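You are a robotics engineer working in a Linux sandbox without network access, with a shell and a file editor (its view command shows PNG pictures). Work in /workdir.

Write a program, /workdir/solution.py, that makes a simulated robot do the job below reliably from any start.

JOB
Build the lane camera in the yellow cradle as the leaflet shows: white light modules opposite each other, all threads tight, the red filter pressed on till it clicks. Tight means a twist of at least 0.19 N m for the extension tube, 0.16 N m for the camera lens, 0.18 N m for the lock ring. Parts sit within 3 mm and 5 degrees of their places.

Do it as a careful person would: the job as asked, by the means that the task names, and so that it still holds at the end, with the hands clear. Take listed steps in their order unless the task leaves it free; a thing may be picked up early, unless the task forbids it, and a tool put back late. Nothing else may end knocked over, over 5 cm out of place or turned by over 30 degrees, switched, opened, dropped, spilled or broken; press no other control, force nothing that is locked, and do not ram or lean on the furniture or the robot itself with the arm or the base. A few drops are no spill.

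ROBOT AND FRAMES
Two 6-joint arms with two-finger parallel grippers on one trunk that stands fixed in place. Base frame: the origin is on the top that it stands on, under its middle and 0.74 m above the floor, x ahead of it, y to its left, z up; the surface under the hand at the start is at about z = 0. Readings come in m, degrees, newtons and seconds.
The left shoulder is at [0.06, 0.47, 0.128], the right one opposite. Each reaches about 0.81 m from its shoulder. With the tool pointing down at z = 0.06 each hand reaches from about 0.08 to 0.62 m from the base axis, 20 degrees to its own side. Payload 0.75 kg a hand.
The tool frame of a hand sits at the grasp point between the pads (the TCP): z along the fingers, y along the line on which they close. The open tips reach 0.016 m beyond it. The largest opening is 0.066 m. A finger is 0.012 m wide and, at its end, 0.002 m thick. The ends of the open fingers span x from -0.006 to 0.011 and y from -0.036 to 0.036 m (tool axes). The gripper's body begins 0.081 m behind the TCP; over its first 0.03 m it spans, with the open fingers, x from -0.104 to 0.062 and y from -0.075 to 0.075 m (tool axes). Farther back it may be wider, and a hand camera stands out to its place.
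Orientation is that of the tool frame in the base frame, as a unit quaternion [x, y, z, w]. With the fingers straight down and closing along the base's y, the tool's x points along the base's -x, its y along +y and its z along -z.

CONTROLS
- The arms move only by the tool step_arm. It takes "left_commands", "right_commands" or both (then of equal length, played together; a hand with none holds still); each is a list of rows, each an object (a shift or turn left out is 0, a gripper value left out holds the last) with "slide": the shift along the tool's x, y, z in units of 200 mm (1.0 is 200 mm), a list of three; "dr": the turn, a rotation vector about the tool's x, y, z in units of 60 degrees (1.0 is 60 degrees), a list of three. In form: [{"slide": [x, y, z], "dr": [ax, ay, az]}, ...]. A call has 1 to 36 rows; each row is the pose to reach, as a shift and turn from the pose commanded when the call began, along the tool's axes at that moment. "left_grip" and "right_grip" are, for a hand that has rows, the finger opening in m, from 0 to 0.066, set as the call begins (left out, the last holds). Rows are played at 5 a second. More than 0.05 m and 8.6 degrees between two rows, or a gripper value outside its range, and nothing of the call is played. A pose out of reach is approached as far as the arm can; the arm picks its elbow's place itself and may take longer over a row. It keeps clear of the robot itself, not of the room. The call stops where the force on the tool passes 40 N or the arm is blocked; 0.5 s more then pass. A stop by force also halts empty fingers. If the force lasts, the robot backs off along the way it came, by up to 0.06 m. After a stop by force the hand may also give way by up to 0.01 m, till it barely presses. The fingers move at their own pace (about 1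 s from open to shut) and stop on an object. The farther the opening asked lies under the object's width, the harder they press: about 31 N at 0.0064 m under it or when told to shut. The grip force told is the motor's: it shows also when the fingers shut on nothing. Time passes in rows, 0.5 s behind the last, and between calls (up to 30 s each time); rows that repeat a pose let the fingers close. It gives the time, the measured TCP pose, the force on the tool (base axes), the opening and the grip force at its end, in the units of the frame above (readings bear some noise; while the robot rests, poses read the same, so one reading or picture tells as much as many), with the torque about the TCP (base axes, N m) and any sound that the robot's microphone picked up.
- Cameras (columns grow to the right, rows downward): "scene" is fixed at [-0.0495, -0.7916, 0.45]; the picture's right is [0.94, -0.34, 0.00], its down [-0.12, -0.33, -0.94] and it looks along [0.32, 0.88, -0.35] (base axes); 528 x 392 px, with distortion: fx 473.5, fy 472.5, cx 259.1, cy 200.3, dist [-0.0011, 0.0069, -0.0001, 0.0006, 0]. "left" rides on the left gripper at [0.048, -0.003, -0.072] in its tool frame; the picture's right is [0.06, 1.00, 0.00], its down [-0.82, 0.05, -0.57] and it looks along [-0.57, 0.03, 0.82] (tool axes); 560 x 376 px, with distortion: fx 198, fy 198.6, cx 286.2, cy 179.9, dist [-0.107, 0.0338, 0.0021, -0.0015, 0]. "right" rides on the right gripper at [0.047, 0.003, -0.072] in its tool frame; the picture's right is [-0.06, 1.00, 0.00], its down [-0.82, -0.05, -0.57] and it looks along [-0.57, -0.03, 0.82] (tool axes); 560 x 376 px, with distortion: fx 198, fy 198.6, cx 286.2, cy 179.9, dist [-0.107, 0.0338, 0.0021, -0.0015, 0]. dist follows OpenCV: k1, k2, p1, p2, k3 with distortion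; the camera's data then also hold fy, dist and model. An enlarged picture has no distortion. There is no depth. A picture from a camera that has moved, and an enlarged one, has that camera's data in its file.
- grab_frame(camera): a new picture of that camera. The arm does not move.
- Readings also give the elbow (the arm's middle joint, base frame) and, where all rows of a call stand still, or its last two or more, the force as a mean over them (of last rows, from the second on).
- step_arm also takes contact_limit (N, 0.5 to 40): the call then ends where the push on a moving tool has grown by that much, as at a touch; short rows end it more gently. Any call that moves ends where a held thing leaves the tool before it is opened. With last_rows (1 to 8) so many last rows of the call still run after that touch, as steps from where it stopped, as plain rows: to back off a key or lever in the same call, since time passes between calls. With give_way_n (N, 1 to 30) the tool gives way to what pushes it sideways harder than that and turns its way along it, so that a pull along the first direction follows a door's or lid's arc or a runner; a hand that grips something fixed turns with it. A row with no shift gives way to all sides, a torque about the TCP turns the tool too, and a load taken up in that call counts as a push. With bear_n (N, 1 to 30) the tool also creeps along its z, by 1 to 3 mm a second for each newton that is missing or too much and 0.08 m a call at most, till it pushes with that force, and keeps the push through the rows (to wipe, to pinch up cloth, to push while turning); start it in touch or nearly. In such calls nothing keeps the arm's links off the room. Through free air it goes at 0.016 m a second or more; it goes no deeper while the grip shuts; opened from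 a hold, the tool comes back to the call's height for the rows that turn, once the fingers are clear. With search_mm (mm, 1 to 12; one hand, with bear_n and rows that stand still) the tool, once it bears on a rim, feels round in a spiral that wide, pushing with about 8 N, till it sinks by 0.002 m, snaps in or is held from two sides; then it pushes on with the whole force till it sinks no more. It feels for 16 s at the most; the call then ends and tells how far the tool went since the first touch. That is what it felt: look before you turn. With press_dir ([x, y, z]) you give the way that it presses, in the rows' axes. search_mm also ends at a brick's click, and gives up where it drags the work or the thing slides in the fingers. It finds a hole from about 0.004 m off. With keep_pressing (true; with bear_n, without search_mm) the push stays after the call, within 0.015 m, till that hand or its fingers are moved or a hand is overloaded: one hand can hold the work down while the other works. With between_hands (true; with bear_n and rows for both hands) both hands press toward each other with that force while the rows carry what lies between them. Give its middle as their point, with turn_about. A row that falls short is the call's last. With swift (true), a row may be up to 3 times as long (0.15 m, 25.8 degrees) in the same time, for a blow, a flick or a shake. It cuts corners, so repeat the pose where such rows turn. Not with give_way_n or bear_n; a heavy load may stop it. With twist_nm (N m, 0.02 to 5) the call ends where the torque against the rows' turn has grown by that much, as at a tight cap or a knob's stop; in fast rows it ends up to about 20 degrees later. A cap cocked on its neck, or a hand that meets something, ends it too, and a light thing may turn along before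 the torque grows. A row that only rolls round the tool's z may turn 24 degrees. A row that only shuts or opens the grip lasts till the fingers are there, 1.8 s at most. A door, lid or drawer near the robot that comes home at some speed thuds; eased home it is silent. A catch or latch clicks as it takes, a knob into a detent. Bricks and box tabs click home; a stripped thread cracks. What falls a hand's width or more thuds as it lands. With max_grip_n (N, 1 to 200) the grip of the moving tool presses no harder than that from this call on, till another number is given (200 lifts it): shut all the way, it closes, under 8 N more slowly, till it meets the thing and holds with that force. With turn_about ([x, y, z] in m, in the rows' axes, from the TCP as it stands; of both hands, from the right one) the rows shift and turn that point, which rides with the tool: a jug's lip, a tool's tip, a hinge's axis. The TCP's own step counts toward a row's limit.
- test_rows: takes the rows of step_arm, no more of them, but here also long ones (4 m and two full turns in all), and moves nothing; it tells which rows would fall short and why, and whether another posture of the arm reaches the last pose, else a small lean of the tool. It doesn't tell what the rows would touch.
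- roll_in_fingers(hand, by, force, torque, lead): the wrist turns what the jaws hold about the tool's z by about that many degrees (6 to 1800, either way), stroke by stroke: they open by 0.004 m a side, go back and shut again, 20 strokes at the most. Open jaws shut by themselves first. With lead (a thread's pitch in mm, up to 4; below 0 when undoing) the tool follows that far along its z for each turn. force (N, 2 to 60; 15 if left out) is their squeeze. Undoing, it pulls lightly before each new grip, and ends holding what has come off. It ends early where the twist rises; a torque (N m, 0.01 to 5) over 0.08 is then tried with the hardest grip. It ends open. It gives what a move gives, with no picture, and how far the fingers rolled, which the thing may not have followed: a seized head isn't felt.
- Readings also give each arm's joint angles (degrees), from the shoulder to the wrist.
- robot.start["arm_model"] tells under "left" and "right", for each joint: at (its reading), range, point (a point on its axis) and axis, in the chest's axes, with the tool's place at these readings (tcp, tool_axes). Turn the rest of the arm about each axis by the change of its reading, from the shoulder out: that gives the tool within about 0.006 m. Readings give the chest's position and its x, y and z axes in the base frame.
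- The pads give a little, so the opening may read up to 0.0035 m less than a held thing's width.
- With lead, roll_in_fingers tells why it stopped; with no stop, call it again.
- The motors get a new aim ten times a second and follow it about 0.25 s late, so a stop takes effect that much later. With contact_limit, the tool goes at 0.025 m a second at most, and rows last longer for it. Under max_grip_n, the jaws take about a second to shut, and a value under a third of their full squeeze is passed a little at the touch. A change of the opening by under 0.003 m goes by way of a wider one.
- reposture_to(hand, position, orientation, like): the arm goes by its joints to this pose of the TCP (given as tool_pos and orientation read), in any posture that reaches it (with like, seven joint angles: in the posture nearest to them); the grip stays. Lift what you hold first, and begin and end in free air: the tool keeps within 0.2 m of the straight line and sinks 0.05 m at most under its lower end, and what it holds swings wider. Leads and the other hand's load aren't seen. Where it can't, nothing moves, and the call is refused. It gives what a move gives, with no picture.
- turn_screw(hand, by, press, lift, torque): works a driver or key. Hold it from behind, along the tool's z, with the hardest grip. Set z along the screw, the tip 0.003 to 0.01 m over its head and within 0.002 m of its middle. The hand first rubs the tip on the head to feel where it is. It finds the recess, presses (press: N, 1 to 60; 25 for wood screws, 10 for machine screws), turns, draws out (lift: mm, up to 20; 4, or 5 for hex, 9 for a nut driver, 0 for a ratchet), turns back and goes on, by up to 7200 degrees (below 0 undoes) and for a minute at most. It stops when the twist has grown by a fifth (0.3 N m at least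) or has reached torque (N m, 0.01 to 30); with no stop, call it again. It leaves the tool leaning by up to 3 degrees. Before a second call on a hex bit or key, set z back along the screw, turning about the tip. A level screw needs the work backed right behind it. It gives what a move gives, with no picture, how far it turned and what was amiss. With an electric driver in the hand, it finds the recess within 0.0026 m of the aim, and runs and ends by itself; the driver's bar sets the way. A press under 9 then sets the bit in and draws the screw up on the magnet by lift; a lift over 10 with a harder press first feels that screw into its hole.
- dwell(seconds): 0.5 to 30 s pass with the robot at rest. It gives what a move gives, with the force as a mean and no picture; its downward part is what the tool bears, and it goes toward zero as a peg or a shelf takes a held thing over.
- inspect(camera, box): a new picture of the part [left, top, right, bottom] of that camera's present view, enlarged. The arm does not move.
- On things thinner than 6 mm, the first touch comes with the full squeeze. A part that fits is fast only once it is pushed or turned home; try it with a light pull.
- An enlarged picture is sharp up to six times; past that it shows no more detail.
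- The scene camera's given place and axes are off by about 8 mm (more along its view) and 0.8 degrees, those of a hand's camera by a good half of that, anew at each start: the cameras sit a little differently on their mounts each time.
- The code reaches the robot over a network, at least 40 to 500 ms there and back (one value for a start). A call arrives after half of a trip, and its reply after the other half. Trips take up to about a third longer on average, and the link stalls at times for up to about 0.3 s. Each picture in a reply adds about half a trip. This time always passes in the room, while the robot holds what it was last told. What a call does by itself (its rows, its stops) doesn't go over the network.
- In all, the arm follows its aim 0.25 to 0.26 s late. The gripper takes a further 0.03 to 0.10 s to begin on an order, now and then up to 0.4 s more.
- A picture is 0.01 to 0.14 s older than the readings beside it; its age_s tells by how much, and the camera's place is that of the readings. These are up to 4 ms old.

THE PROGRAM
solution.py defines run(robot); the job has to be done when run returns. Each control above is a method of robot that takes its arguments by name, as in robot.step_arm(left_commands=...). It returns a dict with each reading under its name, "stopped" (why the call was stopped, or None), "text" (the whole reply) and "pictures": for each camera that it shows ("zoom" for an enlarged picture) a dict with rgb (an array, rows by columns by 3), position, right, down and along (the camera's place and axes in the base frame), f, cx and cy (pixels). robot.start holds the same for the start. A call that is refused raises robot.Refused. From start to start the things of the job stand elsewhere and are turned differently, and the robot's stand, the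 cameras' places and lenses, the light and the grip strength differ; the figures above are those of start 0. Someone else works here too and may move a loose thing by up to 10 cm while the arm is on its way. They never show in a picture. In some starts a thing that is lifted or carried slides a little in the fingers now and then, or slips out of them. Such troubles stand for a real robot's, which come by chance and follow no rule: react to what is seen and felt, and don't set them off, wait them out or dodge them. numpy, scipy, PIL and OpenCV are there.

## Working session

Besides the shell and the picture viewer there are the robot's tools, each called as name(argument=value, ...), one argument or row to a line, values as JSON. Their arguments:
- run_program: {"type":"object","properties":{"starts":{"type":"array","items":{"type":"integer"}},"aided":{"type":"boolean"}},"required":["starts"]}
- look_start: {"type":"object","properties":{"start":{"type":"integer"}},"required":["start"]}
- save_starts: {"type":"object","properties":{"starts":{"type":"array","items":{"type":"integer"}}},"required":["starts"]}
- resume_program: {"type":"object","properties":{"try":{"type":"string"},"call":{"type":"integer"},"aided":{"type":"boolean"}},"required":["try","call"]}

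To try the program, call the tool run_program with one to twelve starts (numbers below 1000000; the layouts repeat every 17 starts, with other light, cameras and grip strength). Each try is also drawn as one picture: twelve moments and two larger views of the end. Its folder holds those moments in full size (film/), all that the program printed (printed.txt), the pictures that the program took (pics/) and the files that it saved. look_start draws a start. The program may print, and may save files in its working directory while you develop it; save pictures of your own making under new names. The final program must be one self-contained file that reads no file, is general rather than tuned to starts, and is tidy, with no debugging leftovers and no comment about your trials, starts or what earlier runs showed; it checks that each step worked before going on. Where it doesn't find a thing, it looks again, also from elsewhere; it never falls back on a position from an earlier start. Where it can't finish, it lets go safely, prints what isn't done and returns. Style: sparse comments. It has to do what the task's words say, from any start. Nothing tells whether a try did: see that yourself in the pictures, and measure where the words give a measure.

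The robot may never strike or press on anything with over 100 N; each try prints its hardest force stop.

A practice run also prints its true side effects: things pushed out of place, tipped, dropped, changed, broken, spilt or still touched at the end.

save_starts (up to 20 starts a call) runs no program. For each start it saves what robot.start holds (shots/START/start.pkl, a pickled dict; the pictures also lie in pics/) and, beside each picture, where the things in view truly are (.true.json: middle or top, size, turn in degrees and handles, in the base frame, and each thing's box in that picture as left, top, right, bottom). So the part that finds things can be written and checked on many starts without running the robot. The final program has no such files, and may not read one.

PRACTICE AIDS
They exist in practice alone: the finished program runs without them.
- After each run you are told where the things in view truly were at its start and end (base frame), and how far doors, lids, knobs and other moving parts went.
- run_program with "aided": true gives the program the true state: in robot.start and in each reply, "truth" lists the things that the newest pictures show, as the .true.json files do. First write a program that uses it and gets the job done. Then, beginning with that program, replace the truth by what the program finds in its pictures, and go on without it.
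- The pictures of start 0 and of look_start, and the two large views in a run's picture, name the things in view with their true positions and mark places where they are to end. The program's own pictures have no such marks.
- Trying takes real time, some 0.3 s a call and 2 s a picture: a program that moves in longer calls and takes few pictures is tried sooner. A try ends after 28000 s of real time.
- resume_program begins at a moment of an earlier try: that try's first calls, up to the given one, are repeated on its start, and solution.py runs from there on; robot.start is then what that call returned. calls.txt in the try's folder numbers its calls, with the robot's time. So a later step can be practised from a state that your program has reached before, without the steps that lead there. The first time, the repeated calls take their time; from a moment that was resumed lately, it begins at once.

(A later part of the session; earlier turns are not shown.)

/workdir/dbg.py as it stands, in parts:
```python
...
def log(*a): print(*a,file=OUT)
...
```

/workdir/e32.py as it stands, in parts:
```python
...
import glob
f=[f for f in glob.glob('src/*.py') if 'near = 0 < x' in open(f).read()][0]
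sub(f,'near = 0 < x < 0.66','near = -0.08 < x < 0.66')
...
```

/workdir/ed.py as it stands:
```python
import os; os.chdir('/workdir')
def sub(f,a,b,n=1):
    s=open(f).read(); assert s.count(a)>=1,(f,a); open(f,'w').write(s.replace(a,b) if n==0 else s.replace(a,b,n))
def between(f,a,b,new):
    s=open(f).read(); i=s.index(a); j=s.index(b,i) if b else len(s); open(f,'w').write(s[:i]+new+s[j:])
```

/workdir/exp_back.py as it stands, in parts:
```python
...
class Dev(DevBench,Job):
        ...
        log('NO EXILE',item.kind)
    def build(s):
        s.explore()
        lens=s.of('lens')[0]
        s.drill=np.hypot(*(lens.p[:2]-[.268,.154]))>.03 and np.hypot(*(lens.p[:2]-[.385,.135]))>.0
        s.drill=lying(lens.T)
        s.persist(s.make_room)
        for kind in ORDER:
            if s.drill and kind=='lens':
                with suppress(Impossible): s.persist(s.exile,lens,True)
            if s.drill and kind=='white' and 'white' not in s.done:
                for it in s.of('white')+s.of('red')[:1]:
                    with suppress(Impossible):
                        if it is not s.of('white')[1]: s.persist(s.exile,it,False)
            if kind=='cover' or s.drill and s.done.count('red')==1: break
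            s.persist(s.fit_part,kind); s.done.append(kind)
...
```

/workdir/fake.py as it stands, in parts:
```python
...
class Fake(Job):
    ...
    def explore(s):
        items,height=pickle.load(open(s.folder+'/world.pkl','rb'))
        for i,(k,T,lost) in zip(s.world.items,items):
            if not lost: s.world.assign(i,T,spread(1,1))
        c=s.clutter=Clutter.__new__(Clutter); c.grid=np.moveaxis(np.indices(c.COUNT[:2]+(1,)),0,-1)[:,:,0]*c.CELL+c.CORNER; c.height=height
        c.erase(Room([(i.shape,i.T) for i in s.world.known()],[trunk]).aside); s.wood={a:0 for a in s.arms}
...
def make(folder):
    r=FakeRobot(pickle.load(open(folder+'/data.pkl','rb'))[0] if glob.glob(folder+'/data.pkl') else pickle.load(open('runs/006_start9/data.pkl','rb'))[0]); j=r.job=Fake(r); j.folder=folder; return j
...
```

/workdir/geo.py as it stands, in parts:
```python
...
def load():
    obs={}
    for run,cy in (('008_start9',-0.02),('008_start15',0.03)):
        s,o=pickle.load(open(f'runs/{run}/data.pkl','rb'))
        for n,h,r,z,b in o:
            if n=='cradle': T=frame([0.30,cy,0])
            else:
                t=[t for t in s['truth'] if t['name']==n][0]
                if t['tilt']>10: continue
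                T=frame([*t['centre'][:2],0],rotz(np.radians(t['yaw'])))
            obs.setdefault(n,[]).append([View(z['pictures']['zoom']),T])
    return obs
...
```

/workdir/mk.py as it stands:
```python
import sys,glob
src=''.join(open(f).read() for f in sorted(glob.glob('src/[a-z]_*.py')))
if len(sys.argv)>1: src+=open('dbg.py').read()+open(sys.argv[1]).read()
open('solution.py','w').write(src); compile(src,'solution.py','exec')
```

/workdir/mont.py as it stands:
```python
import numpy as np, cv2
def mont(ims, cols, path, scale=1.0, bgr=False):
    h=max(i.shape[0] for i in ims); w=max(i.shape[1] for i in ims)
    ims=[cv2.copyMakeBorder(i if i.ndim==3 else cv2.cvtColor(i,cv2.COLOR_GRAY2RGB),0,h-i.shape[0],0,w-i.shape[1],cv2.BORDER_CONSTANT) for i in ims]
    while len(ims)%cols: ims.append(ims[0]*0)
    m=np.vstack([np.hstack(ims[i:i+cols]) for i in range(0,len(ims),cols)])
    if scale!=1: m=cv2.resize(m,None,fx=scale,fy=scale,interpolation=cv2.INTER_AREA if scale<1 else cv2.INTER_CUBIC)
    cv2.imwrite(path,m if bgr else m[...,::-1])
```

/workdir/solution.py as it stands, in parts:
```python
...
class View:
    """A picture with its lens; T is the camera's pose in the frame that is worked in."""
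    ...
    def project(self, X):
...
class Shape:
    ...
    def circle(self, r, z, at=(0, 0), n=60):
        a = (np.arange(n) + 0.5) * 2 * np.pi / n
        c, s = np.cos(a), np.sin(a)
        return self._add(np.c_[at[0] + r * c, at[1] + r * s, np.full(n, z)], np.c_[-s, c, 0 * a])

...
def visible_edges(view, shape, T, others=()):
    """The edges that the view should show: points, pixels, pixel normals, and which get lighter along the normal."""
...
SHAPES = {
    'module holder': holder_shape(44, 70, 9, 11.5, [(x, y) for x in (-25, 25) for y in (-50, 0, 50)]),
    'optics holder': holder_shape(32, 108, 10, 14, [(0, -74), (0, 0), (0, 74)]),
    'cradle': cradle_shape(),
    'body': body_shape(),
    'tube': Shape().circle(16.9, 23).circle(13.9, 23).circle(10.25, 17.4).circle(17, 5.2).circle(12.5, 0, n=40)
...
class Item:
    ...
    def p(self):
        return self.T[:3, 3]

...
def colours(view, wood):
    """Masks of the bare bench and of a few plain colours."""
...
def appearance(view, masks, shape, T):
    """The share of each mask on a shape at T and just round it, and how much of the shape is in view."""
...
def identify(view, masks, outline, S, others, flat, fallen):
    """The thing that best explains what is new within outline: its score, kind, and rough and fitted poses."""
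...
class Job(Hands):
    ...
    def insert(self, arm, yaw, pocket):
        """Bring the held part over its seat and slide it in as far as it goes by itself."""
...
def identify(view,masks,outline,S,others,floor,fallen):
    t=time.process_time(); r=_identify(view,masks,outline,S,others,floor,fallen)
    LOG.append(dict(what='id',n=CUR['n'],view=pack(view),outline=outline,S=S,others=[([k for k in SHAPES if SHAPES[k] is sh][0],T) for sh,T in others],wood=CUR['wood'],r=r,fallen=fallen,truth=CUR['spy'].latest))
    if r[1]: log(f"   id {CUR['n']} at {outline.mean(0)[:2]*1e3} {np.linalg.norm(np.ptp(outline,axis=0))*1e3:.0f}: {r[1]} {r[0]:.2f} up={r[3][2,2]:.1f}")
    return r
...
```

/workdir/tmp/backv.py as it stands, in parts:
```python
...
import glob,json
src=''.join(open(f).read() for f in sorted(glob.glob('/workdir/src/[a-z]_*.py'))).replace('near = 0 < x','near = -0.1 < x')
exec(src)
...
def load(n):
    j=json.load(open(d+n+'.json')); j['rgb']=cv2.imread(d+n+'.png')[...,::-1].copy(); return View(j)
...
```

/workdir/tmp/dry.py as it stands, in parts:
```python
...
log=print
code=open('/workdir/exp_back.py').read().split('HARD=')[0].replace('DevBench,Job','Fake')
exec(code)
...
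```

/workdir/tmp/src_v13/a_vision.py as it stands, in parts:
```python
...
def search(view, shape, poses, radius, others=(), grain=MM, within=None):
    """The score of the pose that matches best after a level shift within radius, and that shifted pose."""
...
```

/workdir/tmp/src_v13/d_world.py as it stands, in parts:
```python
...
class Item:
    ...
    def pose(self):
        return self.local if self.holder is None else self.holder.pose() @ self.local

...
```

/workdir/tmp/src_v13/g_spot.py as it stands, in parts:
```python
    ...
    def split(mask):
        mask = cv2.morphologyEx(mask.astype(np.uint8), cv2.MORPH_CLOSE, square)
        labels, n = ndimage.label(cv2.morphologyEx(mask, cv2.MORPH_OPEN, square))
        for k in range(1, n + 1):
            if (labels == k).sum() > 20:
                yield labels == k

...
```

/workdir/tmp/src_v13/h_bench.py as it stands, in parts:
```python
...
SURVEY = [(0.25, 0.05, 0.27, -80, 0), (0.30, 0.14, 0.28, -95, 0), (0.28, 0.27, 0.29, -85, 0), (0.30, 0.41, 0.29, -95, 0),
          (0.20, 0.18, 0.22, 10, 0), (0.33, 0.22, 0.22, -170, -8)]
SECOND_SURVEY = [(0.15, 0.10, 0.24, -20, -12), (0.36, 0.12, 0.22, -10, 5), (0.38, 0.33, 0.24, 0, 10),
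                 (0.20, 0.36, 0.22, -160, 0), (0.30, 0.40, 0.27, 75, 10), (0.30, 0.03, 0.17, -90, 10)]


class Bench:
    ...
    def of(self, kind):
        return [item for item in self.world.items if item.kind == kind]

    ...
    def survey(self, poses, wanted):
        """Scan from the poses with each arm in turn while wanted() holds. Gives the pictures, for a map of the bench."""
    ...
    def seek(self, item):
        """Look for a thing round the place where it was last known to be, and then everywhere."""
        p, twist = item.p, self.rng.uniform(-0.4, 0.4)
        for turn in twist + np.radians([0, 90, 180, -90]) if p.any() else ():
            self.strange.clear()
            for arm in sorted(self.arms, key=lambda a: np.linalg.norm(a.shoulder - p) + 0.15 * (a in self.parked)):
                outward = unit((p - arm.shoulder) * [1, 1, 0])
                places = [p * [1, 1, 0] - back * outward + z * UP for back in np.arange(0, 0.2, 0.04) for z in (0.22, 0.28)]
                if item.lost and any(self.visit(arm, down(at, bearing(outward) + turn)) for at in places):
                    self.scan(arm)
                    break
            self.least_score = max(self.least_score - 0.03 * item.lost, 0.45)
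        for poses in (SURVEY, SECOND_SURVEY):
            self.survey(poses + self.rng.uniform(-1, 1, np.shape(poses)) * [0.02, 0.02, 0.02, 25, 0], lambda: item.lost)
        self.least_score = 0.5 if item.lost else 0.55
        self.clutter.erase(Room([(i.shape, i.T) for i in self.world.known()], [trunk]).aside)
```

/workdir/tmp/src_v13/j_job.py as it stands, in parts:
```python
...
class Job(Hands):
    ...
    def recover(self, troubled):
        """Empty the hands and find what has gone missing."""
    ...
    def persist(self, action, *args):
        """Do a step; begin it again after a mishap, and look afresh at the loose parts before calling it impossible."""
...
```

```bash
cd /workdir && grep -B28 -A6 "passed its limit" runs/029_start271/log.txt | cut -c1-200 | head -70; python3 - <<'E'
import glob,re
for f in sorted(glob.glob('runs/029_*/log.txt')):
    T=open(f).read()
    for seg in re.split(r'\nt=\d+ c\d+ (?=[A-Z_]+\b)',T):
        if not seg.startswith('INSERT'): continue
        kinds=re.findall(r'look \d+ \w (\w+) [\d.]+ \[',seg)
        if not kinds or kinds[0] not in('red','white'): continue
        L=[l for l in seg.split('\n') if 'misfit' in l or 'settle' in l or ' look' in l]
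        ends=[]
        for i,l in enumerate(L):
            if 'misfit' in l and i>1 and ' look' in L[i-1] and 'misfit' in L[i-2]:
                m=[float(x) for x in re.findall(r'-?[\d.]+',l)]
                z=re.search(r' z([\d.]+)',L[i-1]); ends.append((m[0],m[1],float(z.group(1)) if z else None))
        print(f[5:-8],ends)
E
```

```text
   support [-41. -42. -44. -40. -39. -36. -35. -36. -32. -28.]
   support [-25. -13.   4.  16.  36.  13.  -2. -15. -24. -31.]
   support [-39. -39. -39. -37. -40. -41. -42. -42. -41. -40.]
   support [-41. -40. -43. -45. -45. -43. -42. -41. -46. -48.]
   support [-40. -37. -36. -30. -33. -34. -41. -43. -45. -49.]
  look 146 l housing 0.73 [-0.1  0.1 -0.1 -0.   0. ]; cradle 0.89; lens 0.86  TRUE [0.31, 0.029] z0.104 yaw-64 tilt0
t=722 c451 SEEK red[ 447.8 -208.     0.2]
  look 147 r cradle 0.77; housing 0.95; body 0.78 
   id 148 at [ 449.4 -208.1] 35: red 0.97 up=1.0
t=733 c456 STUDY red
   support [-50. -51. -51. -50. -49.  37.  35.  22. -17. -15.]
   support [-7.  9.  4. -7. -9. -8. 40. 24. -7. -1.]
  studied [ 0. -0. 10.] -> [-0. -0. 10.] [ 447.8 -207.2    0. ]  TRUE [0.446, -0.209] z0.0 yaw4 tilt0
t=740 c460 PICK red[ 447.8 -207.2    0. ] right cost0.2 [90.  0.  0.]
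  look 149 r red 0.98 [ 0.3 -0.6  0.1  0.1  0.1]  TRUE [0.446, -0.209] z0.0 yaw4 tilt0
    settle x1 [-0.3  0.1 -0.7 -0.2  0.4 -0.1]
  look 150 r red 0.97 [-0.1  0.1  0.   0.1  0. ]  TRUE [0.446, -0.209] z0.0 yaw4 tilt0
    settle x1 [-0.3  0.2 -0.1  0.   0.1  0. ]
  look 151 r red 0.97 [-0.1  0.4  0.   0.1  0. ]  TRUE [0.446, -0.209] z0.0 yaw4 tilt0
    settle x1 [-0.7 -0.1  0.6 -0.2 -0.1  0.1]
    c469 t=752 {'max_grip_n': 200, 'right_grip': 0.0} F=[0.3, 0.2, 5.3] Tz=-0.03 w=0.0187 g=31.6 j6=-57.1  
  look 152 r red 0.98 [-0.  -0.1  0.6  0.  -0.5]  TRUE [0.445, -0.21] z0.014 yaw4 tilt1
   support [ 11.  -5.  -4. -19. -11.  -9.   4.  -5.  42.  42.]
t=754 c471 SET_DOWN right   
  look 153 r red 0.85 
  look 154 r red 0.98 [ 0.5  0.1 -0.3  0.1  1.6]  TRUE [-0.038, -0.139] z0.022 yaw49 tilt2
   support [-6. -5. 42. 35.  2.  3. 41. 34. -1. -5.]
    settle x3 [-1.1 -1.2 -0.7 -0.4  0.1  0.3]
    c479 t=770 {'contact_limit': 5} F=[0.4, 0.9, 6.2] Tz=0.02 w=0.0186 g=32.3 j6=-31.4 stopped in row 1 (right hand): the force on the tool passed its limit  
!!!! set_down Retry('stopped in row 1 (right hand): the force on the tool passed its limit at 41 N (the readings are from after the stop); the commanded pose is now the measured one')
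t=770 c479 PUT_ASIDE right
  look 155 r red 0.23 [ 0.  0. -0. -0.  0.]  TRUE [-0.037, -0.139] z0.018 yaw55 tilt17
   support [ 41.  36. -17. -17. -12.   6.   1.   2.   6. -23.]
  look 156 r red 0.70 [-10.9   0.1   0.6  -0.   17.6]  TRUE [-0.037, -0.139] z0.018 yaw55 tilt17
t=770 c481 SET_DOWN right    True
  look 157 r red 0.57 
029_start249 [(1.3, 9.3, 0.116), (0.8, 8.2, 0.115), (0.9, 11.4, 0.118), (1.4, 1.3, 0.108)]
029_start249 [(1.4, -0.3, 0.108)]
029_start249 [(0.6, 2.8, 0.108)]
029_start249 [(0.8, 1.2, 0.108)]
029_start249 [(0.2, -0.2, 0.108)]
029_start249 [(0.2, -0.3, 0.108)]
029_start269 [(0.2, 0.5, 0.108)]
029_start269 [(0.5, 0.6, 0.108)]
029_start269 [(0.3, 1.9, 0.11)]
029_start270 [(1.1, -0.3, 0.108)]
029_start270 [(0.5, -0.9, 0.108)]
029_start270 [(0.7, 1.5, 0.108)]
029_start271 [(1.0, -0.1, 0.108)]
029_start271 [(1.8, -1.6, 0.108)]
029_start271 [(0.9, 0.8, 0.108)]
029_start275 [(0.8, 0.8, 0.108)]
029_start275 [(0.9, 1.4, 0.109)]
029_start275 [(0.2, -0.0, 0.108)]
029_start277 [(1.2, 0.1, 0.108)]
029_start277 [(1.8, 0.2, 0.108)]
029_start277 [(0.9, 2.2, 0.108)]
029_start277 [(0.6, 2.0, 0.108)]
029_start277 [(0.3, 0.7, 0.108)]
029_start277 [(0.9, 1.8, 0.109)]
```

```bash
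cd /workdir && sed -n '/EXILED lens/,/t=770 c481 FIT_PART/p' runs/029_start270/log.txt | grep -v "settle\|support" | cut -c1-120 | grep -n " id \|SEEK\|lens" | head -70; grep -A14 "EXILED lens" runs/029_start2{69,71,75}/log.txt | grep " id " | cut -c1-120
```

```text
1:EXILED lens [-26.3 120.9  22.1]
2:t=382 c257 SEEK_ON_STACK lens[120. 120.   0.]
3:t=382 c257 SEEK lens[120. 120.   0.]
5:   id 88 at [-33.4 130.5] 67: lens 0.27 up=1.0
7:   id 91 at [ 275.3 -207.9] 44: tube 0.12 up=1.0
11:   id 95 at [-47.3 156.8] 122: lens 0.33 up=0.0
13:   id 97 at [-44.4 130.8] 93: lens 0.25 up=-0.0
16:   id 100 at [494.4 273.1] 18: white 0.09 up=1.0
19:   id 103 at [-49.7 163.9] 132: lens 0.33 up=-0.0
23:   id 107 at [ 356.8 -407.5] 40: white 0.16 up=1.0
25:   id 109 at [ 299.7 -437.6] 218: module holder 0.19 up=1.0
26:   id 110 at [330.  480.5] 50: tube 0.14 up=1.0
28:   id 112 at [ 230.6 -433.8] 129: tube 0.20 up=1.0
30:   id 115 at [ 317.7 -408.8] 158: tube 0.15 up=1.0
32:   id 117 at [ 45.7 -10.9] 67: tube 0.14 up=1.0
34:   id 120 at [ 348.8 -404.6] 60: tube 0.17 up=1.0
36:   id 122 at [ 361.4 -503.3] 226: module holder 0.22 up=1.0
38:   id 125 at [ 227.8 -460.5] 145: module holder 0.12 up=1.0
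40:   id 127 at [ 305. -486.] 265: optics holder 0.24 up=1.0
41:   id 128 at [ 346.  -640.7] 58: tube 0.14 up=1.0
45:   id 133 at [470.5 497.4] 131: module holder 0.36 up=1.0
48:   id 136 at [ 91.7 657.1] 154: lens 0.20 up=-0.0
49:   id 137 at [-44.  149.8] 138: lens 0.40 up=-0.1
52:t=536 c344 FIT_PART lens
53:!!!! fit_part Retry('no camera lens is to be seen')
54:t=536 c344 SEEK_ON_STACK lens[120.1 120.2   0.1]
55:t=536 c344 SEEK lens[120.1 120.2   0.1]
57:   id 141 at [-36.4 129.9] 65: tube 0.24 up=1.0
60:   id 146 at [-38.8 122.3] 35: tube 0.26 up=1.0
62:   id 148 at [-40.9 128.1] 69: tube 0.21 up=1.0
64:   id 150 at [-39.1 125.3] 70: lens 0.15 up=1.0
66:   id 152 at [-44.5 151.4] 127: lens 0.32 up=-0.0
68:   id 154 at [ 361.3 -492.1] 276: module holder 0.30 up=1.0
72:   id 159 at [-44.  158.5] 132: lens 0.30 up=-0.0
74:   id 161 at [330.7 490.3] 31: tube 0.14 up=1.0
76:   id 163 at [ 14.  -49.3] 32: tube 0.10 up=1.0
79:   id 167 at [ 236.7 -410.2] 51: tube 0.17 up=1.0
81:   id 169 at [ 344.8 -408.3] 89: tube 0.19 up=1.0
83:   id 171 at [ 247.2 -429. ] 144: white 0.11 up=1.0
84:   id 172 at [ 37.5 -12.9] 97: cover 0.15 up=1.0
85:   id 173 at [-19.2 135.9] 64: tube 0.11 up=1.0
87:   id 175 at [ 341.4 -405.2] 86: tube 0.13 up=1.0
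89:   id 178 at [ 316.2 -502.6] 279: optics holder 0.14 up=1.0
91:   id 180 at [269.3 -38.9] 21: white 0.11 up=1.0
93:   id 182 at [ 292.1 -484.9] 261: optics holder 0.27 up=1.0
94:   id 183 at [ 328.4 -639.5] 93: tube 0.07 up=1.0
97:   id 187 at [29.9  0.1] 152: housing 0.18 up=1.0
99:   id 189 at [458.8 502.8] 182: module holder 0.44 up=1.0
102:   id 193 at [-55.6 181.1] 80: lens 0.20 up=0.0
105:t=691 c433 FIT_PART lens
106:!!!! fit_part Retry('no camera lens is to be seen')
107:t=691 c433 SEEK_ON_STACK lens[120.  120.5   0.3]
108:t=691 c433 SEEK lens[120.  120.5   0.3]
110:   id 198 at [-38.6 139.5] 89: lens 0.24 up=-0.1
112:   id 200 at [478.3 503.9] 96: white 0.14 up=1.0
114:   id 203 at [-40.3 139.3] 88: lens 0.27 up=-0.1
117:   id 207 at [-47.9 142.2] 116: lens 0.26 up=-0.0
120:   id 210 at [-56.  173.9] 93: lens 0.37 up=-0.1
124:   id 215 at [ 33.  -13.1] 112: module holder 0.18 up=1.0
128:   id 219 at [ 306.1 -443.9] 210: optics holder 0.22 up=1.0
130:   id 221 at [ 374.6 -464.7] 117: ring 0.04 up=1.0
131:   id 222 at [ 338.7 -405.6] 73: tube 0.16 up=1.0
133:   id 224 at [ 345.1 -408.1] 78: tube 0.20 up=1.0
135:   id 226 at [ 296.9 -425.9] 227: optics holder 0.05 up=1.0
136:   id 227 at [-53.1 166.6] 132: lens 0.79 up=-0.0
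137:t=770 c481 FIT_PART lens
runs/029_start269/log.txt-   id 88 at [-19.8 112.6] 120: lens 0.67 up=-0.0
runs/029_start271/log.txt-   id 90 at [-42.8 131.9] 81: tube 0.29 up=1.0
runs/029_start271/log.txt-   id 92 at [ 239.4 -207.9] 34: tube 0.26 up=1.0
runs/029_start271/log.txt-   id 93 at [235.8 309.7] 245: tube 0.26 up=1.0
runs/029_start271/log.txt-   id 95 at [-47.9 141.1] 94: lens 0.58 up=-0.1
runs/029_start275/log.txt-   id 125 at [-26.9 134.4] 72: lens 0.31 up=1.0
runs/029_start275/log.txt-   id 127 at [ 192.2 -159.4] 51: tube 0.26 up=1.0
runs/029_start275/log.txt-   id 130 at [ 225.1 -349.9] 80: cover 0.11 up=1.0
runs/029_start275/log.txt-   id 131 at [-30.8 137.4] 79: tube 0.27 up=1.0
runs/029_start275/log.txt-   id 133 at [-40.3 153.5] 123: lens 0.54 up=0.0
```

```bash
cd /workdir && cat mv.py; grep -n "look" runs/029_start270/log.txt | sed -n '/ look 5[0-9] /,/ look 9[0-9] /p' | head -5 | cut -c1-100;  sed -n '/EXILED lens/,/t=536/p' runs/029_start270/log.txt | grep "look" | cut -c1-100 | head -30
```

```text
import cv2,sys
from mont import mont
d=sys.argv[1]; ims=[]
for a in sys.argv[2:]:
    im=cv2.imread(f'runs/{d}/v{int(a):03d}.jpg'); im=(255*(im/255.)**.7).astype('uint8'); cv2.putText(im,a,(5,20),0,.7,(0,255,255),2); ims.append(im)
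mont(ims,2 if len(ims)<5 else 3,'tmp/a.png',1 if len(ims)<5 else .85,bgr=True)
79:  look 50 l body 0.73 [ 0.3  0.  -0.  -0.   0.2]; cradle 0.86 [ 0.  0. -0. -0. -0.]  TRUE [0.307,
81:  look 51 l body 0.73 [-0.1 -0.1 -0.1  0.  -0.1]; cradle 0.82 [-0.  0. -0. -0. -0.]  TRUE [0.31, 
88:  look 52 l body 0.74 [ 0.2 -0.1  0.   0.1  0.1]; cradle 0.82 [ 0.  0.  0. -0. -0.]  TRUE [0.31, 
91:  look 53 l body 0.78 [-0.4  0.1  0.3 -0.2  0.5]; cradle 0.86 [-0.  0.  0.  0.  0.]  TRUE [0.31, 
95:  look 54 l tube 0.81 [ 1.  -0.6  0.   0.1 -0.1]  TRUE [0.112, 0.197] z0.0 yaw60 tilt0
  look 87 l cradle 0.70; body 0.39; tube 0.33 
  look 90 l cradle 0.80 
  look 92 l  
  look 93 l cradle 0.88 
  look 94 l cradle 0.77; body 0.58; tube 0.50 
  look 96 l cradle 0.81; body 0.45; tube 0.43 
  look 98 l cradle 0.75; body 0.52; tube 0.31 
  look 99 l  
  look 101 l cradle 0.73 
  look 102 l cradle 0.94 
  look 104 r cradle 0.81; body 0.55; tube 0.40 
  look 105 r cradle 0.85; body 0.56; tube 0.42 
  look 106 r body 0.48; tube 0.45 
  look 108 r  
  look 111 r cradle 0.75 
  look 114 r  
  look 116 r cradle 0.85 
  look 119 r cradle 0.83; body 0.64; tube 0.57 
  look 121 r  
  look 124 r cradle 0.73 
  look 126 r  
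  look 130 r cradle 0.89; body 0.64; tube 0.59 
  look 131 l cradle 0.72; body 0.58; tube 0.41 
  look 132 l cradle 0.86; body 0.72; tube 0.57 
  look 134 l  
  look 135 l cradle 0.76; body 0.62 
  look 138 l  
  look 139 l cradle 0.88; body 0.66; tube 0.54 
```

```bash
cd /workdir && export OMP_NUM_THREADS=1 OPENBLAS_NUM_THREADS=1 && python3 mk.py && ls runs/029_start270 | grep -v jpg; cat > tmp/rid.py <<'E'
import sys,glob,pickle; sys.path.insert(0,'/workdir')
src=''.join(open(f).read() for f in sorted(glob.glob('/workdir/src/[a-z]_*.py')))
exec(src)
from mont import mont
np.set_printoptions(precision=2,suppress=True,linewidth=200)
def unpack(p):
    rgb=cv2.imdecode(p['png'],1); v=View(dict(rgb=rgb,f=p['f'][0],fy=p['f'][1],cx=p['c'][0],cy=p['c'][1],dist=p['dist'],position=p['read'][:3,3],right=p['read'][:3,0],down=p['read'][:3,1],along=p['read'][:3,2]))
    v.T=p['T']; v.clear=np.unpackbits(p['clear'])[:v.h*v.w].reshape(v.h,v.w)>0; v.tool,v.jaws=p['tool'],p['jaws']; return v
ims=[]
for run in sys.argv[1:]:
  for e in pickle.load(open(f'runs/{run}/data.pkl','rb'))[1]:
    if e['what']!='id' or e['outline'].mean(0)[0]>0 or 'lens' not in e['fallen']: continue
    v=unpack(e['view']); m=colours(v,e['wood']); m['part']=m['plate']=np.zeros_like(m['bare'])
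    others=[(SHAPES[k],T) for k,T in e['others']]
    score,kind,rough,T=identify(v,m,e['outline'],e['S'],others,lambda *a:True,e['fallen'])
    im=(255*(v.rgb/255.)**.7).astype('uint8').copy()
    cv2.polylines(im,[v.project(e['outline']).astype(np.int32)],True,(255,0,255),1)
    if kind:
        on,rim,whole=appearance(v,m,SHAPES[kind],T)
        print(run,e['n'],kind,round(score,2),'on bare %.2f rim bare %.2f whole %.2f'%(on['bare'],rim['bare'],whole),'dist %.2f'%np.linalg.norm(v.T[:3,3]-T[:3,3]),T[:3,3]*1e3)
        X,uv,n,_=visible_edges(v,SHAPES[kind],T,others)
        for q in uv*16: cv2.circle(im,(int(q[0]),int(q[1])),16,(0,255,0),-1,cv2.LINE_AA,4)
    cv2.putText(im,f"{e['n']} {kind} {score:.2f}",(5,30),0,1,(255,255,0),2); ims.append(cv2.resize(im,(560,376))[...,::-1].copy())
mont(ims[:30],5,'tmp/a.png',.66,bgr=True)
E
python3 tmp/rid.py 029_start270 029_start271 029_start275; sed -n '/^def appearance/,/^# A colour/p' solution.py; sed -n '/^def search/,/^def /p' solution.py
```

```text
calls.txt
data.pkl
film
film.png
log.txt
map.png
pics
printed.txt
solution.py
world.pkl
029_start270 88 lens 0.27 on bare 0.27 rim bare 0.99 whole 0.63 dist 0.31 [-26.   139.5   -0.21]
029_start270 95 lens 0.33 on bare 0.07 rim bare 0.41 whole 0.98 dist 0.44 [-32.27 121.46  17.41]
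029_start270 97 lens 0.25 on bare 0.05 rim bare 0.47 whole 0.40 dist 0.47 [-43.55 202.27  22.01]
029_start270 103 lens 0.33 on bare 0.04 rim bare 0.53 whole 1.00 dist 0.48 [-15.92 121.92  19.13]
029_start270 137 lens 0.4 on bare 0.03 rim bare 0.63 whole 1.00 dist 0.44 [-17.67 124.6   17.26]
029_start270 141 tube 0.24 on bare 0.32 rim bare 0.68 whole 0.88 dist 0.31 [-17.52 137.56  -0.04]
029_start270 146 tube 0.26 on bare 0.29 rim bare 0.62 whole 0.92 dist 0.34 [-26.72 127.45   0.3 ]
029_start270 148 tube 0.21 on bare 0.46 rim bare 0.70 whole 0.82 dist 0.33 [-10.17 140.16   0.02]
029_start270 150 lens 0.15 on bare 0.19 rim bare 0.79 whole 0.48 dist 0.45 [-25.   134.79  -0.15]
029_start270 152 lens 0.32 on bare 0.09 rim bare 0.53 whole 1.00 dist 0.47 [-46.43 114.36  18.9 ]
029_start270 159 lens 0.3 on bare 0.04 rim bare 0.54 whole 1.00 dist 0.46 [-16.84 120.46  20.94]
029_start270 173 tube 0.11 on bare 0.70 rim bare 0.76 whole 0.90 dist 0.41 [-19.17 121.53  -0.22]
029_start270 193 lens 0.2 on bare 0.03 rim bare 0.58 whole 0.38 dist 0.45 [-12.06 129.23  17.91]
029_start270 198 lens 0.24 on bare 0.03 rim bare 0.65 whole 0.45 dist 0.32 [-61.34 197.57  14.66]
029_start270 203 lens 0.27 on bare 0.06 rim bare 0.53 whole 0.42 dist 0.34 [-43.02 203.74  24.8 ]
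029_start270 207 lens 0.26 on bare 0.06 rim bare 0.51 whole 0.66 dist 0.44 [-18.1  123.84  20.67]
029_start270 210 lens 0.37 on bare 0.00 rim bare 0.72 whole 0.45 dist 0.57 [-15.77 123.07  21.53]
029_start270 227 lens 0.79 on bare 0.17 rim bare 0.86 whole 1.00 dist 0.40 [-28.05 125.55  17.69]
029_start271 90 tube 0.29 on bare 0.07 rim bare 0.44 whole 1.00 dist 0.31 [-28.69 141.34   0.1 ]
029_start271 95 lens 0.58 on bare 0.01 rim bare 0.51 whole 0.62 dist 0.34 [-34.65 118.91  17.98]
029_start275 125 lens 0.31 on bare 0.29 rim bare 1.00 whole 0.70 dist 0.31 [-22.67 139.3   -0.3 ]
029_start275 131 tube 0.27 on bare 0.05 rim bare 0.53 whole 1.00 dist 0.34 [-18.73 137.98  -0.02]
029_start275 133 lens 0.54 on bare 0.06 rim bare 0.67 whole 0.97 dist 0.44 [-27.27 122.81  16.39]
def appearance(view, masks, shape, T):
    """The share of each mask on a shape at T and just round it, and how much of the shape is in view."""
    X, eye, back = apply(T, shape.points), view.T[:3, 3], inv(T)
    scale = view.scale(X.mean(0))
    rim = view.hull(X, 5 * MM * scale + 1) & ~view.hull(X, 2 * MM * scale + 1) & view.clear
    uv = np.argwhere(view.hull(X) & view.clear)[:, ::-1].astype(float)
    if len(uv) < 30 or not rim.any():
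        return dict.fromkeys(masks, 0.0), dict.fromkeys(masks, 0.0), 0.0
    uv = uv[::len(uv) // 500 + 1]
    solid = shape.hides(apply(back, eye + view.rays(uv)), apply(back, eye))
    uv = uv[solid] if solid.sum() > 10 else uv
    return ({name: view.at(mask, uv).mean() for name, mask in masks.items()},
            {name: mask[rim].mean() for name, mask in masks.items()}, view.sees(view.project(X)).mean())


# A colour that each thing shows, and its least share.
def search(view, shape, poses, radius, others=(), grain=MM, within=None):
    """The score of the pose that matches best after a level shift within radius, and that shifted pose."""
    scale = view.scale(apply(poses[0], shape.middle))
    shrink = min(1.0, max(round(1 / (scale * grain), 2), 0.05))
    n = int(radius * scale * shrink) + 1
    field = edge_field(view, shrink)
    if within is not None:
        small = cv2.resize(within.astype(np.uint8) * 255, field.shape[1::-1], interpolation=cv2.INTER_AREA)
        field = field * (cv2.dilate(small, np.ones((5, 5))) > 0)[..., None]
    field = cv2.copyMakeBorder(field, n, n, n, n, cv2.BORDER_CONSTANT)
    best, move = (-1.0, poses[0]), np.zeros(2)
    for T in poses:
        _, uv, normals, _ = visible_edges(view, shape, T, others)
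        if len(uv) < 20:
            continue
        px = np.round((uv + 0.5) * shrink - 0.5).astype(int).clip(0, np.array(field.shape[1::-1]) - 2 * n - 1)
        lo, hi = px.min(0), px.max(0) + 1
        stencil = np.zeros((hi[1] - lo[1], hi[0] - lo[0], 2), np.float32)
        doubled = np.c_[normals[:, 0] ** 2 - normals[:, 1] ** 2, 2 * normals[:, 0] * normals[:, 1]]
        np.add.at(stencil, (px[:, 1] - lo[1], px[:, 0] - lo[0]), doubled / len(uv))
        scores = cv2.matchTemplate(field[lo[1]:hi[1] + 2 * n, lo[0]:hi[0] + 2 * n], stencil, cv2.TM_CCORR)
        _, score, _, at = cv2.minMaxLoc(scores)
        if score > best[0]:
            best, move = (score, T), (np.array(at) - n) / shrink
    middle = apply(best[1], shape.middle)
    return best[0], frame(view.on_plane(view.project(middle) + move, middle[2]) - middle) @ best[1]


def turned(shape, T, w):
```

View /workdir/tmp/a.png

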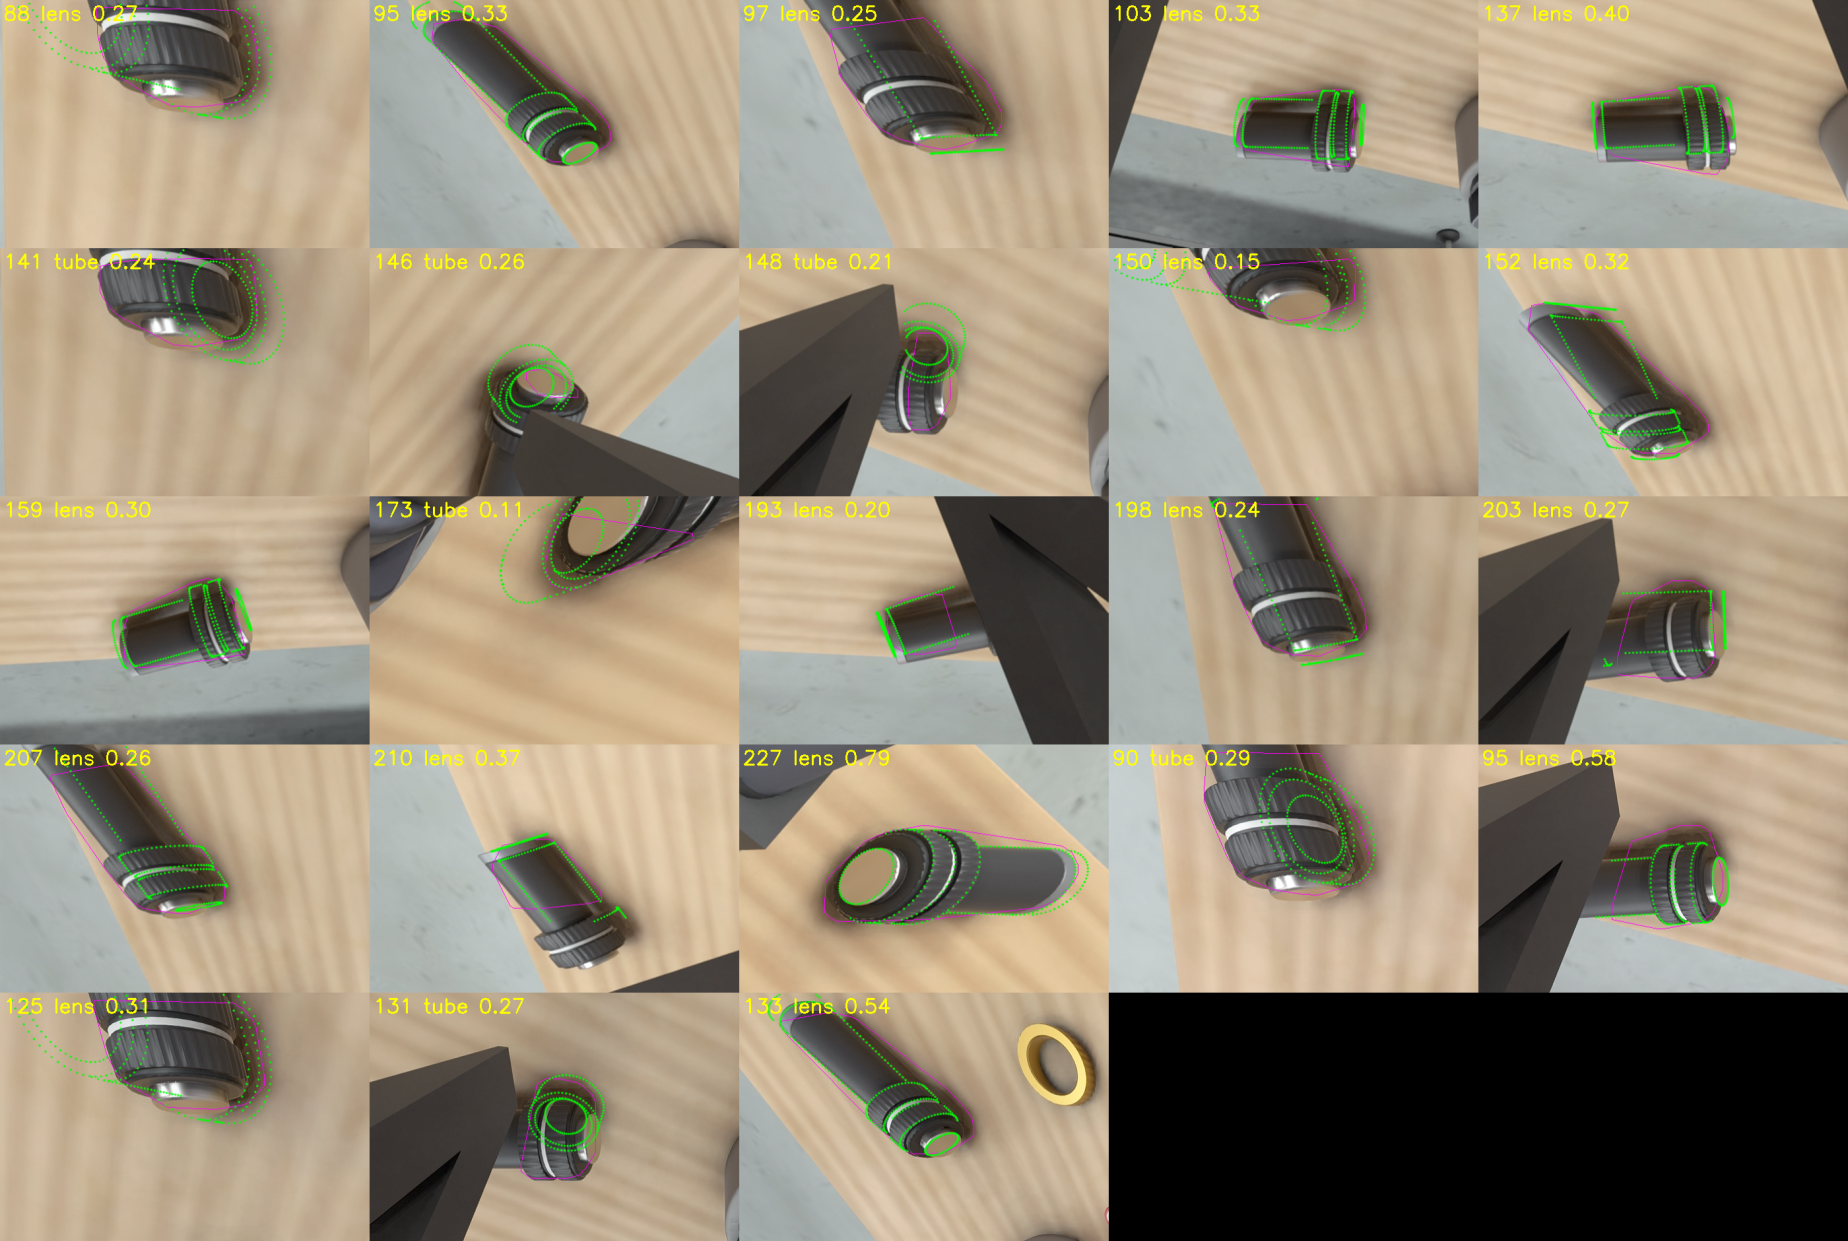

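```bash
cd /workdir && export OMP_NUM_THREADS=1 OPENBLAS_NUM_THREADS=1 && cat > e35.py <<'E'
exec(open('ed.py').read())
import glob
f=[f for f in glob.glob('src/*.py') if 'SECOND_SURVEY = ' in open(f).read()][0]
sub(f,'''(0.30, 0.03, 0.17, -90, 10)]
''','''(0.30, 0.03, 0.17, -90, 10)]
BACK_EDGE = [(0.0, 0.19, 0.2, 180, 0)]
''')
sub(f,'for poses in (SURVEY, SECOND_SURVEY):','for poses in (SURVEY, BACK_EDGE + SECOND_SURVEY):')
E
python3 e35.py && python3 - <<'E'
s=open('/workdir/exp_back.py').read()
i=s.index('    def build(s):'); j=s.index('HARD=')
s=s[:i]+'''    def build(s):
        s.explore(); s.drill=False
        for it,lie in((s.of('lens')[0],True),(min(s.of('red'),key=lambda i:i.p[1]),False)):
            with suppress(Impossible): s.persist(s.exile,it,lie)
            t=s.robot.t
            s.survey(BACK_EDGE+s.rng.uniform(-1,1,(1,5))*[.02,.02,.02,25,0],lambda:it.lost)
            print(it.kind,'lost' if it.lost else 'found',it.p*1e3,round(s.robot.t-t))
            s.recover(False)
'''+s[j:]
open('/workdir/exp_back2.py','w').write(s)
E
cat > tmp/t.py <<'E'
import sys; sys.path.insert(0,'/workdir')
from fake import *
j=make('runs/023_start133'); j.explore()
for a in j.arms: a.calibrated=True
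j.scan=lambda arm:(print(arm.side,arm.pose()[:3,3]*1e3,np.degrees(arm.q)),0)
for k in range(4):
    j.survey(BACK_EDGE+j.rng.uniform(-1,1,(1,5))*[.02,.02,.02,25,0],lambda:True); j.survey(SECOND_SURVEY[:1],lambda:True)
E
python3 tmp/t.py; python3 mk.py exp_back2.py
```

```text
left [  5. 181. 182.] [ 101.  -11.  111.   -0.   80. -104.]
right [   5. -181.  182.] [ 101.  -11.  112.   -0.   80. -103.]
right [ 150. -100.  240.] [ 71.   9.  77.  10. 101.  53.]
left [150. 100. 240.] [ 71.   9.  77.  10. 101.  53.]
left [ 17. 194. 209.] [ 99. -15. 110.  -0.  85. -79.]
right [  17. -194.  209.] [ 99. -15. 110.  -0.  85. -79.]
right [ 150. -100.  240.] [ 71.   9.  77.  10. 101.  53.]
left [150. 100. 240.] [ 71.   9.  77.  10. 101.  53.]
left [ 13. 170. 214.] [  99.  -10.  104.   -0.   86. -104.]
right [  13. -170.  214.] [  99.  -10.  104.   -0.   86. -104.]
right [ 150. -100.  240.] [ 71.   9.  77.  10. 101.  53.]
left [150. 100. 240.] [ 71.   9.  77.  10. 101.  53.]
left [-13. 205. 202.] [105. -15. 112.  -0.  84. -85.]
right [ -13. -205.  202.] [105. -16. 112.  -0.  84. -85.]
right [ 150. -100.  240.] [ 71.   9.  77.  10. 101.  53.]
left [150. 100. 240.] [ 71.   9.  77.  10. 101.  53.]
```

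run_program(
  starts=[270,275,271],
  aided=true,
)

```text
start 270: the program ran to its end; ended at 179 s after 100 calls; force stops 0; side effects: none; picture: runs/030_start270/film.png
truly, at the start (base frame, m): camera body middle [0.2, -0.033, 0.026], turned 72.0 degrees; ring light housing middle [0.146, -0.152, 0.014], turned 10.0 degrees; red light module middle [0.201, 0.046, 0.011], turned -79.0 degrees; red light module middle [0.196, -0.327, 0.011], turned -31.0 degrees; white light module middle [0.497, -0.212, 0.011], turned -88.0 degrees; red light module middle [0.24, -0.129, 0.011], turned 74.0 degrees; red light module middle [0.422, -0.397, 0.011], turned 17.0 degrees; window cover middle [0.387, -0.108, 0.008], turned -64.0 degrees; extension tube middle [0.112, 0.197, 0.012], turned 60.0 degrees; camera lens middle [0.437, 0.197, 0.02], turned -116.0 degrees; lock ring middle [0.286, 0.171, 0.007], turned -122.0 degrees; red filter middle [0.37, 0.196, 0.009], turned 61.0 degrees; optics holder middle [0.334, 0.316, 0.005], turned -79.0 degrees; module holder middle [0.3, -0.26, 0.005], turned -90.0 degrees; leaflet middle [0.585, 0.066, 0.133], turned -87.0 degrees; brass datum pin middle [0.354, -0.436, 0.041], turned -90.0 degrees
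truly, at the end (base frame, m): camera body middle [0.2, -0.033, 0.026], turned 72.0 degrees; ring light housing middle [0.146, -0.152, 0.014], turned 10.0 degrees; white light module middle [0.121, -0.282, 0.011], turned 42.0 degrees; red light module middle [0.201, 0.046, 0.011], turned -79.0 degrees; red light module middle [0.196, -0.327, 0.011], turned -31.0 degrees; red light module middle [0.24, -0.129, 0.011], turned 74.0 degrees; red light module middle [0.422, -0.397, 0.011], turned 17.0 degrees; window cover middle [0.387, -0.108, 0.008], turned -64.0 degrees; extension tube middle [0.112, 0.197, 0.012], turned 60.0 degrees; camera lens middle [-0.043, 0.155, 0.02], turned -172.0 degrees; lock ring middle [0.286, 0.171, 0.007], turned -122.0 degrees; red filter middle [0.37, 0.196, 0.009], turned 61.0 degrees; steel nest pin middle [0.246, -0.436, 0.041], turned -90.0 degrees; steel nest pin middle [0.3, -0.436, 0.041], turned -90.0 degrees; steel nest pin middle [0.3, -0.49, 0.041], turned -90.0 degrees; brass datum pin middle [0.354, -0.436, 0.041], turned -90.0 degrees
lens lost [119.9 120.4  -0.4] 23
red found [ 428.  -396.8   -0. ] 0
The camera is built.
cpu 14

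start 275: the program ran to its end; ended at 232 s after 127 calls; force stops 0; side effects: none; picture: runs/030_start275/film.png
truly, at the start (base frame, m): camera body middle [0.258, 0.193, 0.026], turned 5.0 degrees; ring light housing middle [0.197, -0.05, 0.014], turned -92.0 degrees; white light module middle [0.132, -0.221, 0.011], turned 133.0 degrees; red light module middle [0.081, 0.056, 0.011], turned 91.0 degrees; red light module middle [0.403, -0.167, 0.011], turned 83.0 degrees; white light module middle [0.095, -0.09, 0.011], turned -47.0 degrees; red light module middle [0.12, 0.057, 0.011], turned 165.0 degrees; red light module middle [0.375, 0.089, 0.011], turned 147.0 degrees; window cover middle [0.335, -0.068, 0.008], turned -87.0 degrees; extension tube middle [0.148, 0.158, 0.012], turned -98.0 degrees; camera lens middle [0.242, 0.372, 0.024], turned -141.0 degrees; red filter middle [0.264, 0.262, 0.009], turned -169.0 degrees; steel nest pin middle [0.304, -0.494, 0.041], turned -90.0 degrees; brass datum pin middle [0.304, -0.386, 0.041], turned -90.0 degrees; steel nest pin middle [0.25, -0.494, 0.041], turned -90.0 degrees; steel nest pin middle [0.25, -0.44, 0.041], turned -90.0 degrees
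truly, at the end (base frame, m): camera body middle [0.258, 0.193, 0.026], turned 5.0 degrees; ring light housing middle [0.197, -0.05, 0.014], turned -92.0 degrees; white light module middle [0.132, -0.221, 0.011], turned 133.0 degrees; red light module middle [0.081, 0.056, 0.011], turned 91.0 degrees; red light module middle [-0.034, -0.14, 0.011], turned 129.0 degrees; white light module middle [0.095, -0.09, 0.011], turned -47.0 degrees; red light module middle [0.12, 0.057, 0.011], turned 165.0 degrees; red light module middle [0.375, 0.089, 0.011], turned 147.0 degrees; window cover middle [0.335, -0.068, 0.008], turned -87.0 degrees; extension tube middle [0.148, 0.158, 0.012], turned -98.0 degrees; camera lens middle [-0.036, 0.159, 0.019], turned 36.0 degrees; lock ring middle [0.078, 0.154, 0.007], turned 128.0 degrees; red filter middle [0.264, 0.262, 0.009], turned -169.0 degrees; steel nest pin middle [0.25, -0.44, 0.041], turned -90.0 degrees; steel nest pin middle [0.25, -0.386, 0.041], turned -90.0 degrees; steel nest pin middle [0.196, -0.386, 0.041], turned -90.0 degrees
lens found [-18.  122.5  19.2] 8
red found [ -36.4 -140.7    0. ] 22
The camera is built.
cpu 18

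start 271: the program ran to its end; ended at 134 s after 87 calls; force stops 0; side effects: none; picture: runs/030_start271/film.png
truly, at the start (base frame, m): camera body middle [0.14, -0.074, 0.026], turned -173.0 degrees; ring light housing middle [0.255, -0.118, 0.014], turned -93.0 degrees; white light module middle [0.42, -0.371, 0.011], turned 54.0 degrees; red light module middle [0.268, -0.364, 0.011], turned 70.0 degrees; red light module middle [0.444, -0.209, 0.011], turned 3.0 degrees; red light module middle [0.15, -0.143, 0.011], turned -94.0 degrees; red light module middle [0.502, -0.214, 0.011], turned 91.0 degrees; window cover middle [0.391, -0.099, 0.008], turned -102.0 degrees; extension tube middle [0.189, 0.041, 0.012], turned 107.0 degrees; camera lens middle [0.45, 0.313, 0.019], turned 102.0 degrees; lock ring middle [0.417, 0.027, 0.007], turned -84.0 degrees; red filter middle [0.233, 0.199, 0.009], turned 138.0 degrees; leaflet middle [0.58, 0.093, 0.133], turned -90.0 degrees; module holder middle [0.3, -0.26, 0.005], turned -90.0 degrees; steel nest pin middle [0.3, -0.436, 0.041], turned -90.0 degrees; steel nest pin middle [0.246, -0.436, 0.041], turned -90.0 degrees
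truly, at the end (base frame, m): camera body middle [0.14, -0.074, 0.026], turned -173.0 degrees; ring light housing middle [0.255, -0.118, 0.014], turned -93.0 degrees; white light module middle [0.42, -0.371, 0.011], turned 54.0 degrees; red light module middle [0.268, -0.364, 0.011], turned 70.0 degrees; red light module middle [0.444, -0.209, 0.011], turned 3.0 degrees; white light module middle [0.097, -0.238, 0.011], turned -112.0 degrees; red light module middle [0.15, -0.143, 0.011], turned -94.0 degrees; red light module middle [0.502, -0.214, 0.011], turned 91.0 degrees; window cover middle [0.391, -0.099, 0.008], turned -102.0 degrees; extension tube middle [0.189, 0.041, 0.012], turned 107.0 degrees; camera lens middle [-0.022, 0.121, 0.02], turned 33.0 degrees; lock ring middle [0.417, 0.027, 0.007], turned -84.0 degrees; red filter middle [0.233, 0.199, 0.009], turned 138.0 degrees; steel nest pin middle [0.246, -0.436, 0.041], turned -90.0 degrees; steel nest pin middle [0.3, -0.436, 0.041], turned -90.0 degrees; steel nest pin middle [0.3, -0.49, 0.041], turned -90.0 degrees
lens found [-42.2 158.2  24.2] 8
red found [ 272.3 -364.3    0.2] 0
The camera is built.
cpu 13
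```

```bash
cd /workdir && export OMP_NUM_THREADS=1 OPENBLAS_NUM_THREADS=1 && python3 mk.py && sed -n '/EXILED lens/,$p' runs/030_start270/log.txt | grep -v "settle\|support" | cut -c1-120 | head -30; python3 tmp/rid.py 030_start270 030_start275 030_start271
```

```text
EXILED lens [-22.5 119.5  16.2]
  look 39 l  
   id 40 at [-44.4 154.6] 120: lens 0.50 up=-0.0
  look 41 r  
t=143 c89 SEEK_ON_STACK lens[119.9 120.4  -0.4]
t=143 c89 SEEK lens[119.9 120.4  -0.4]
  look 42 l cradle 0.82 
  look 44 l cradle 0.80 
  look 45 l  
   id 46 at [-43.3 163.2] 126: lens 0.73 up=-0.1
NO EXILE red
t=170 c99 FINISH
030_start270 40 lens 0.5 on bare 0.00 rim bare 0.81 whole 1.00 dist 0.25 [-20.71 120.44  13.4 ]
030_start270 46 lens 0.73 on bare 0.01 rim bare 0.58 whole 0.79 dist 0.33 [-26.84 118.97  17.44]
030_start275 2 module holder 0.2 on bare 0.04 rim bare 0.47 whole 1.00 dist 0.44 [-19.27 -14.11  -0.29]
030_start275 45 lens 0.73 on bare 0.01 rim bare 0.84 whole 1.00 dist 0.24 [-18.22 122.24  16.51]
030_start275 55 red 0.88 on bare 0.00 rim bare 1.00 whole 1.00 dist 0.30 [ -36.51 -140.71    0.03]
030_start275 55 red 0.89 on bare 0.00 rim bare 1.00 whole 1.00 dist 0.30 [ -36.73 -140.44   -0.99]
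030_start275 57 lens 0.53 on bare 0.01 rim bare 0.93 whole 1.00 dist 0.29 [-12.66 125.54  14.29]
030_start275 59 lens 0.77 on bare 0.01 rim bare 1.00 whole 1.00 dist 0.33 [-14.37 124.32  19.8 ]
030_start271 26 module holder 0.18 on bare 0.06 rim bare 0.46 whole 1.00 dist 0.43 [-9.51  8.49 -0.68]
030_start271 42 lens 0.79 on bare 0.00 rim bare 0.86 whole 1.00 dist 0.25 [-43.55 158.16  21.54]
```

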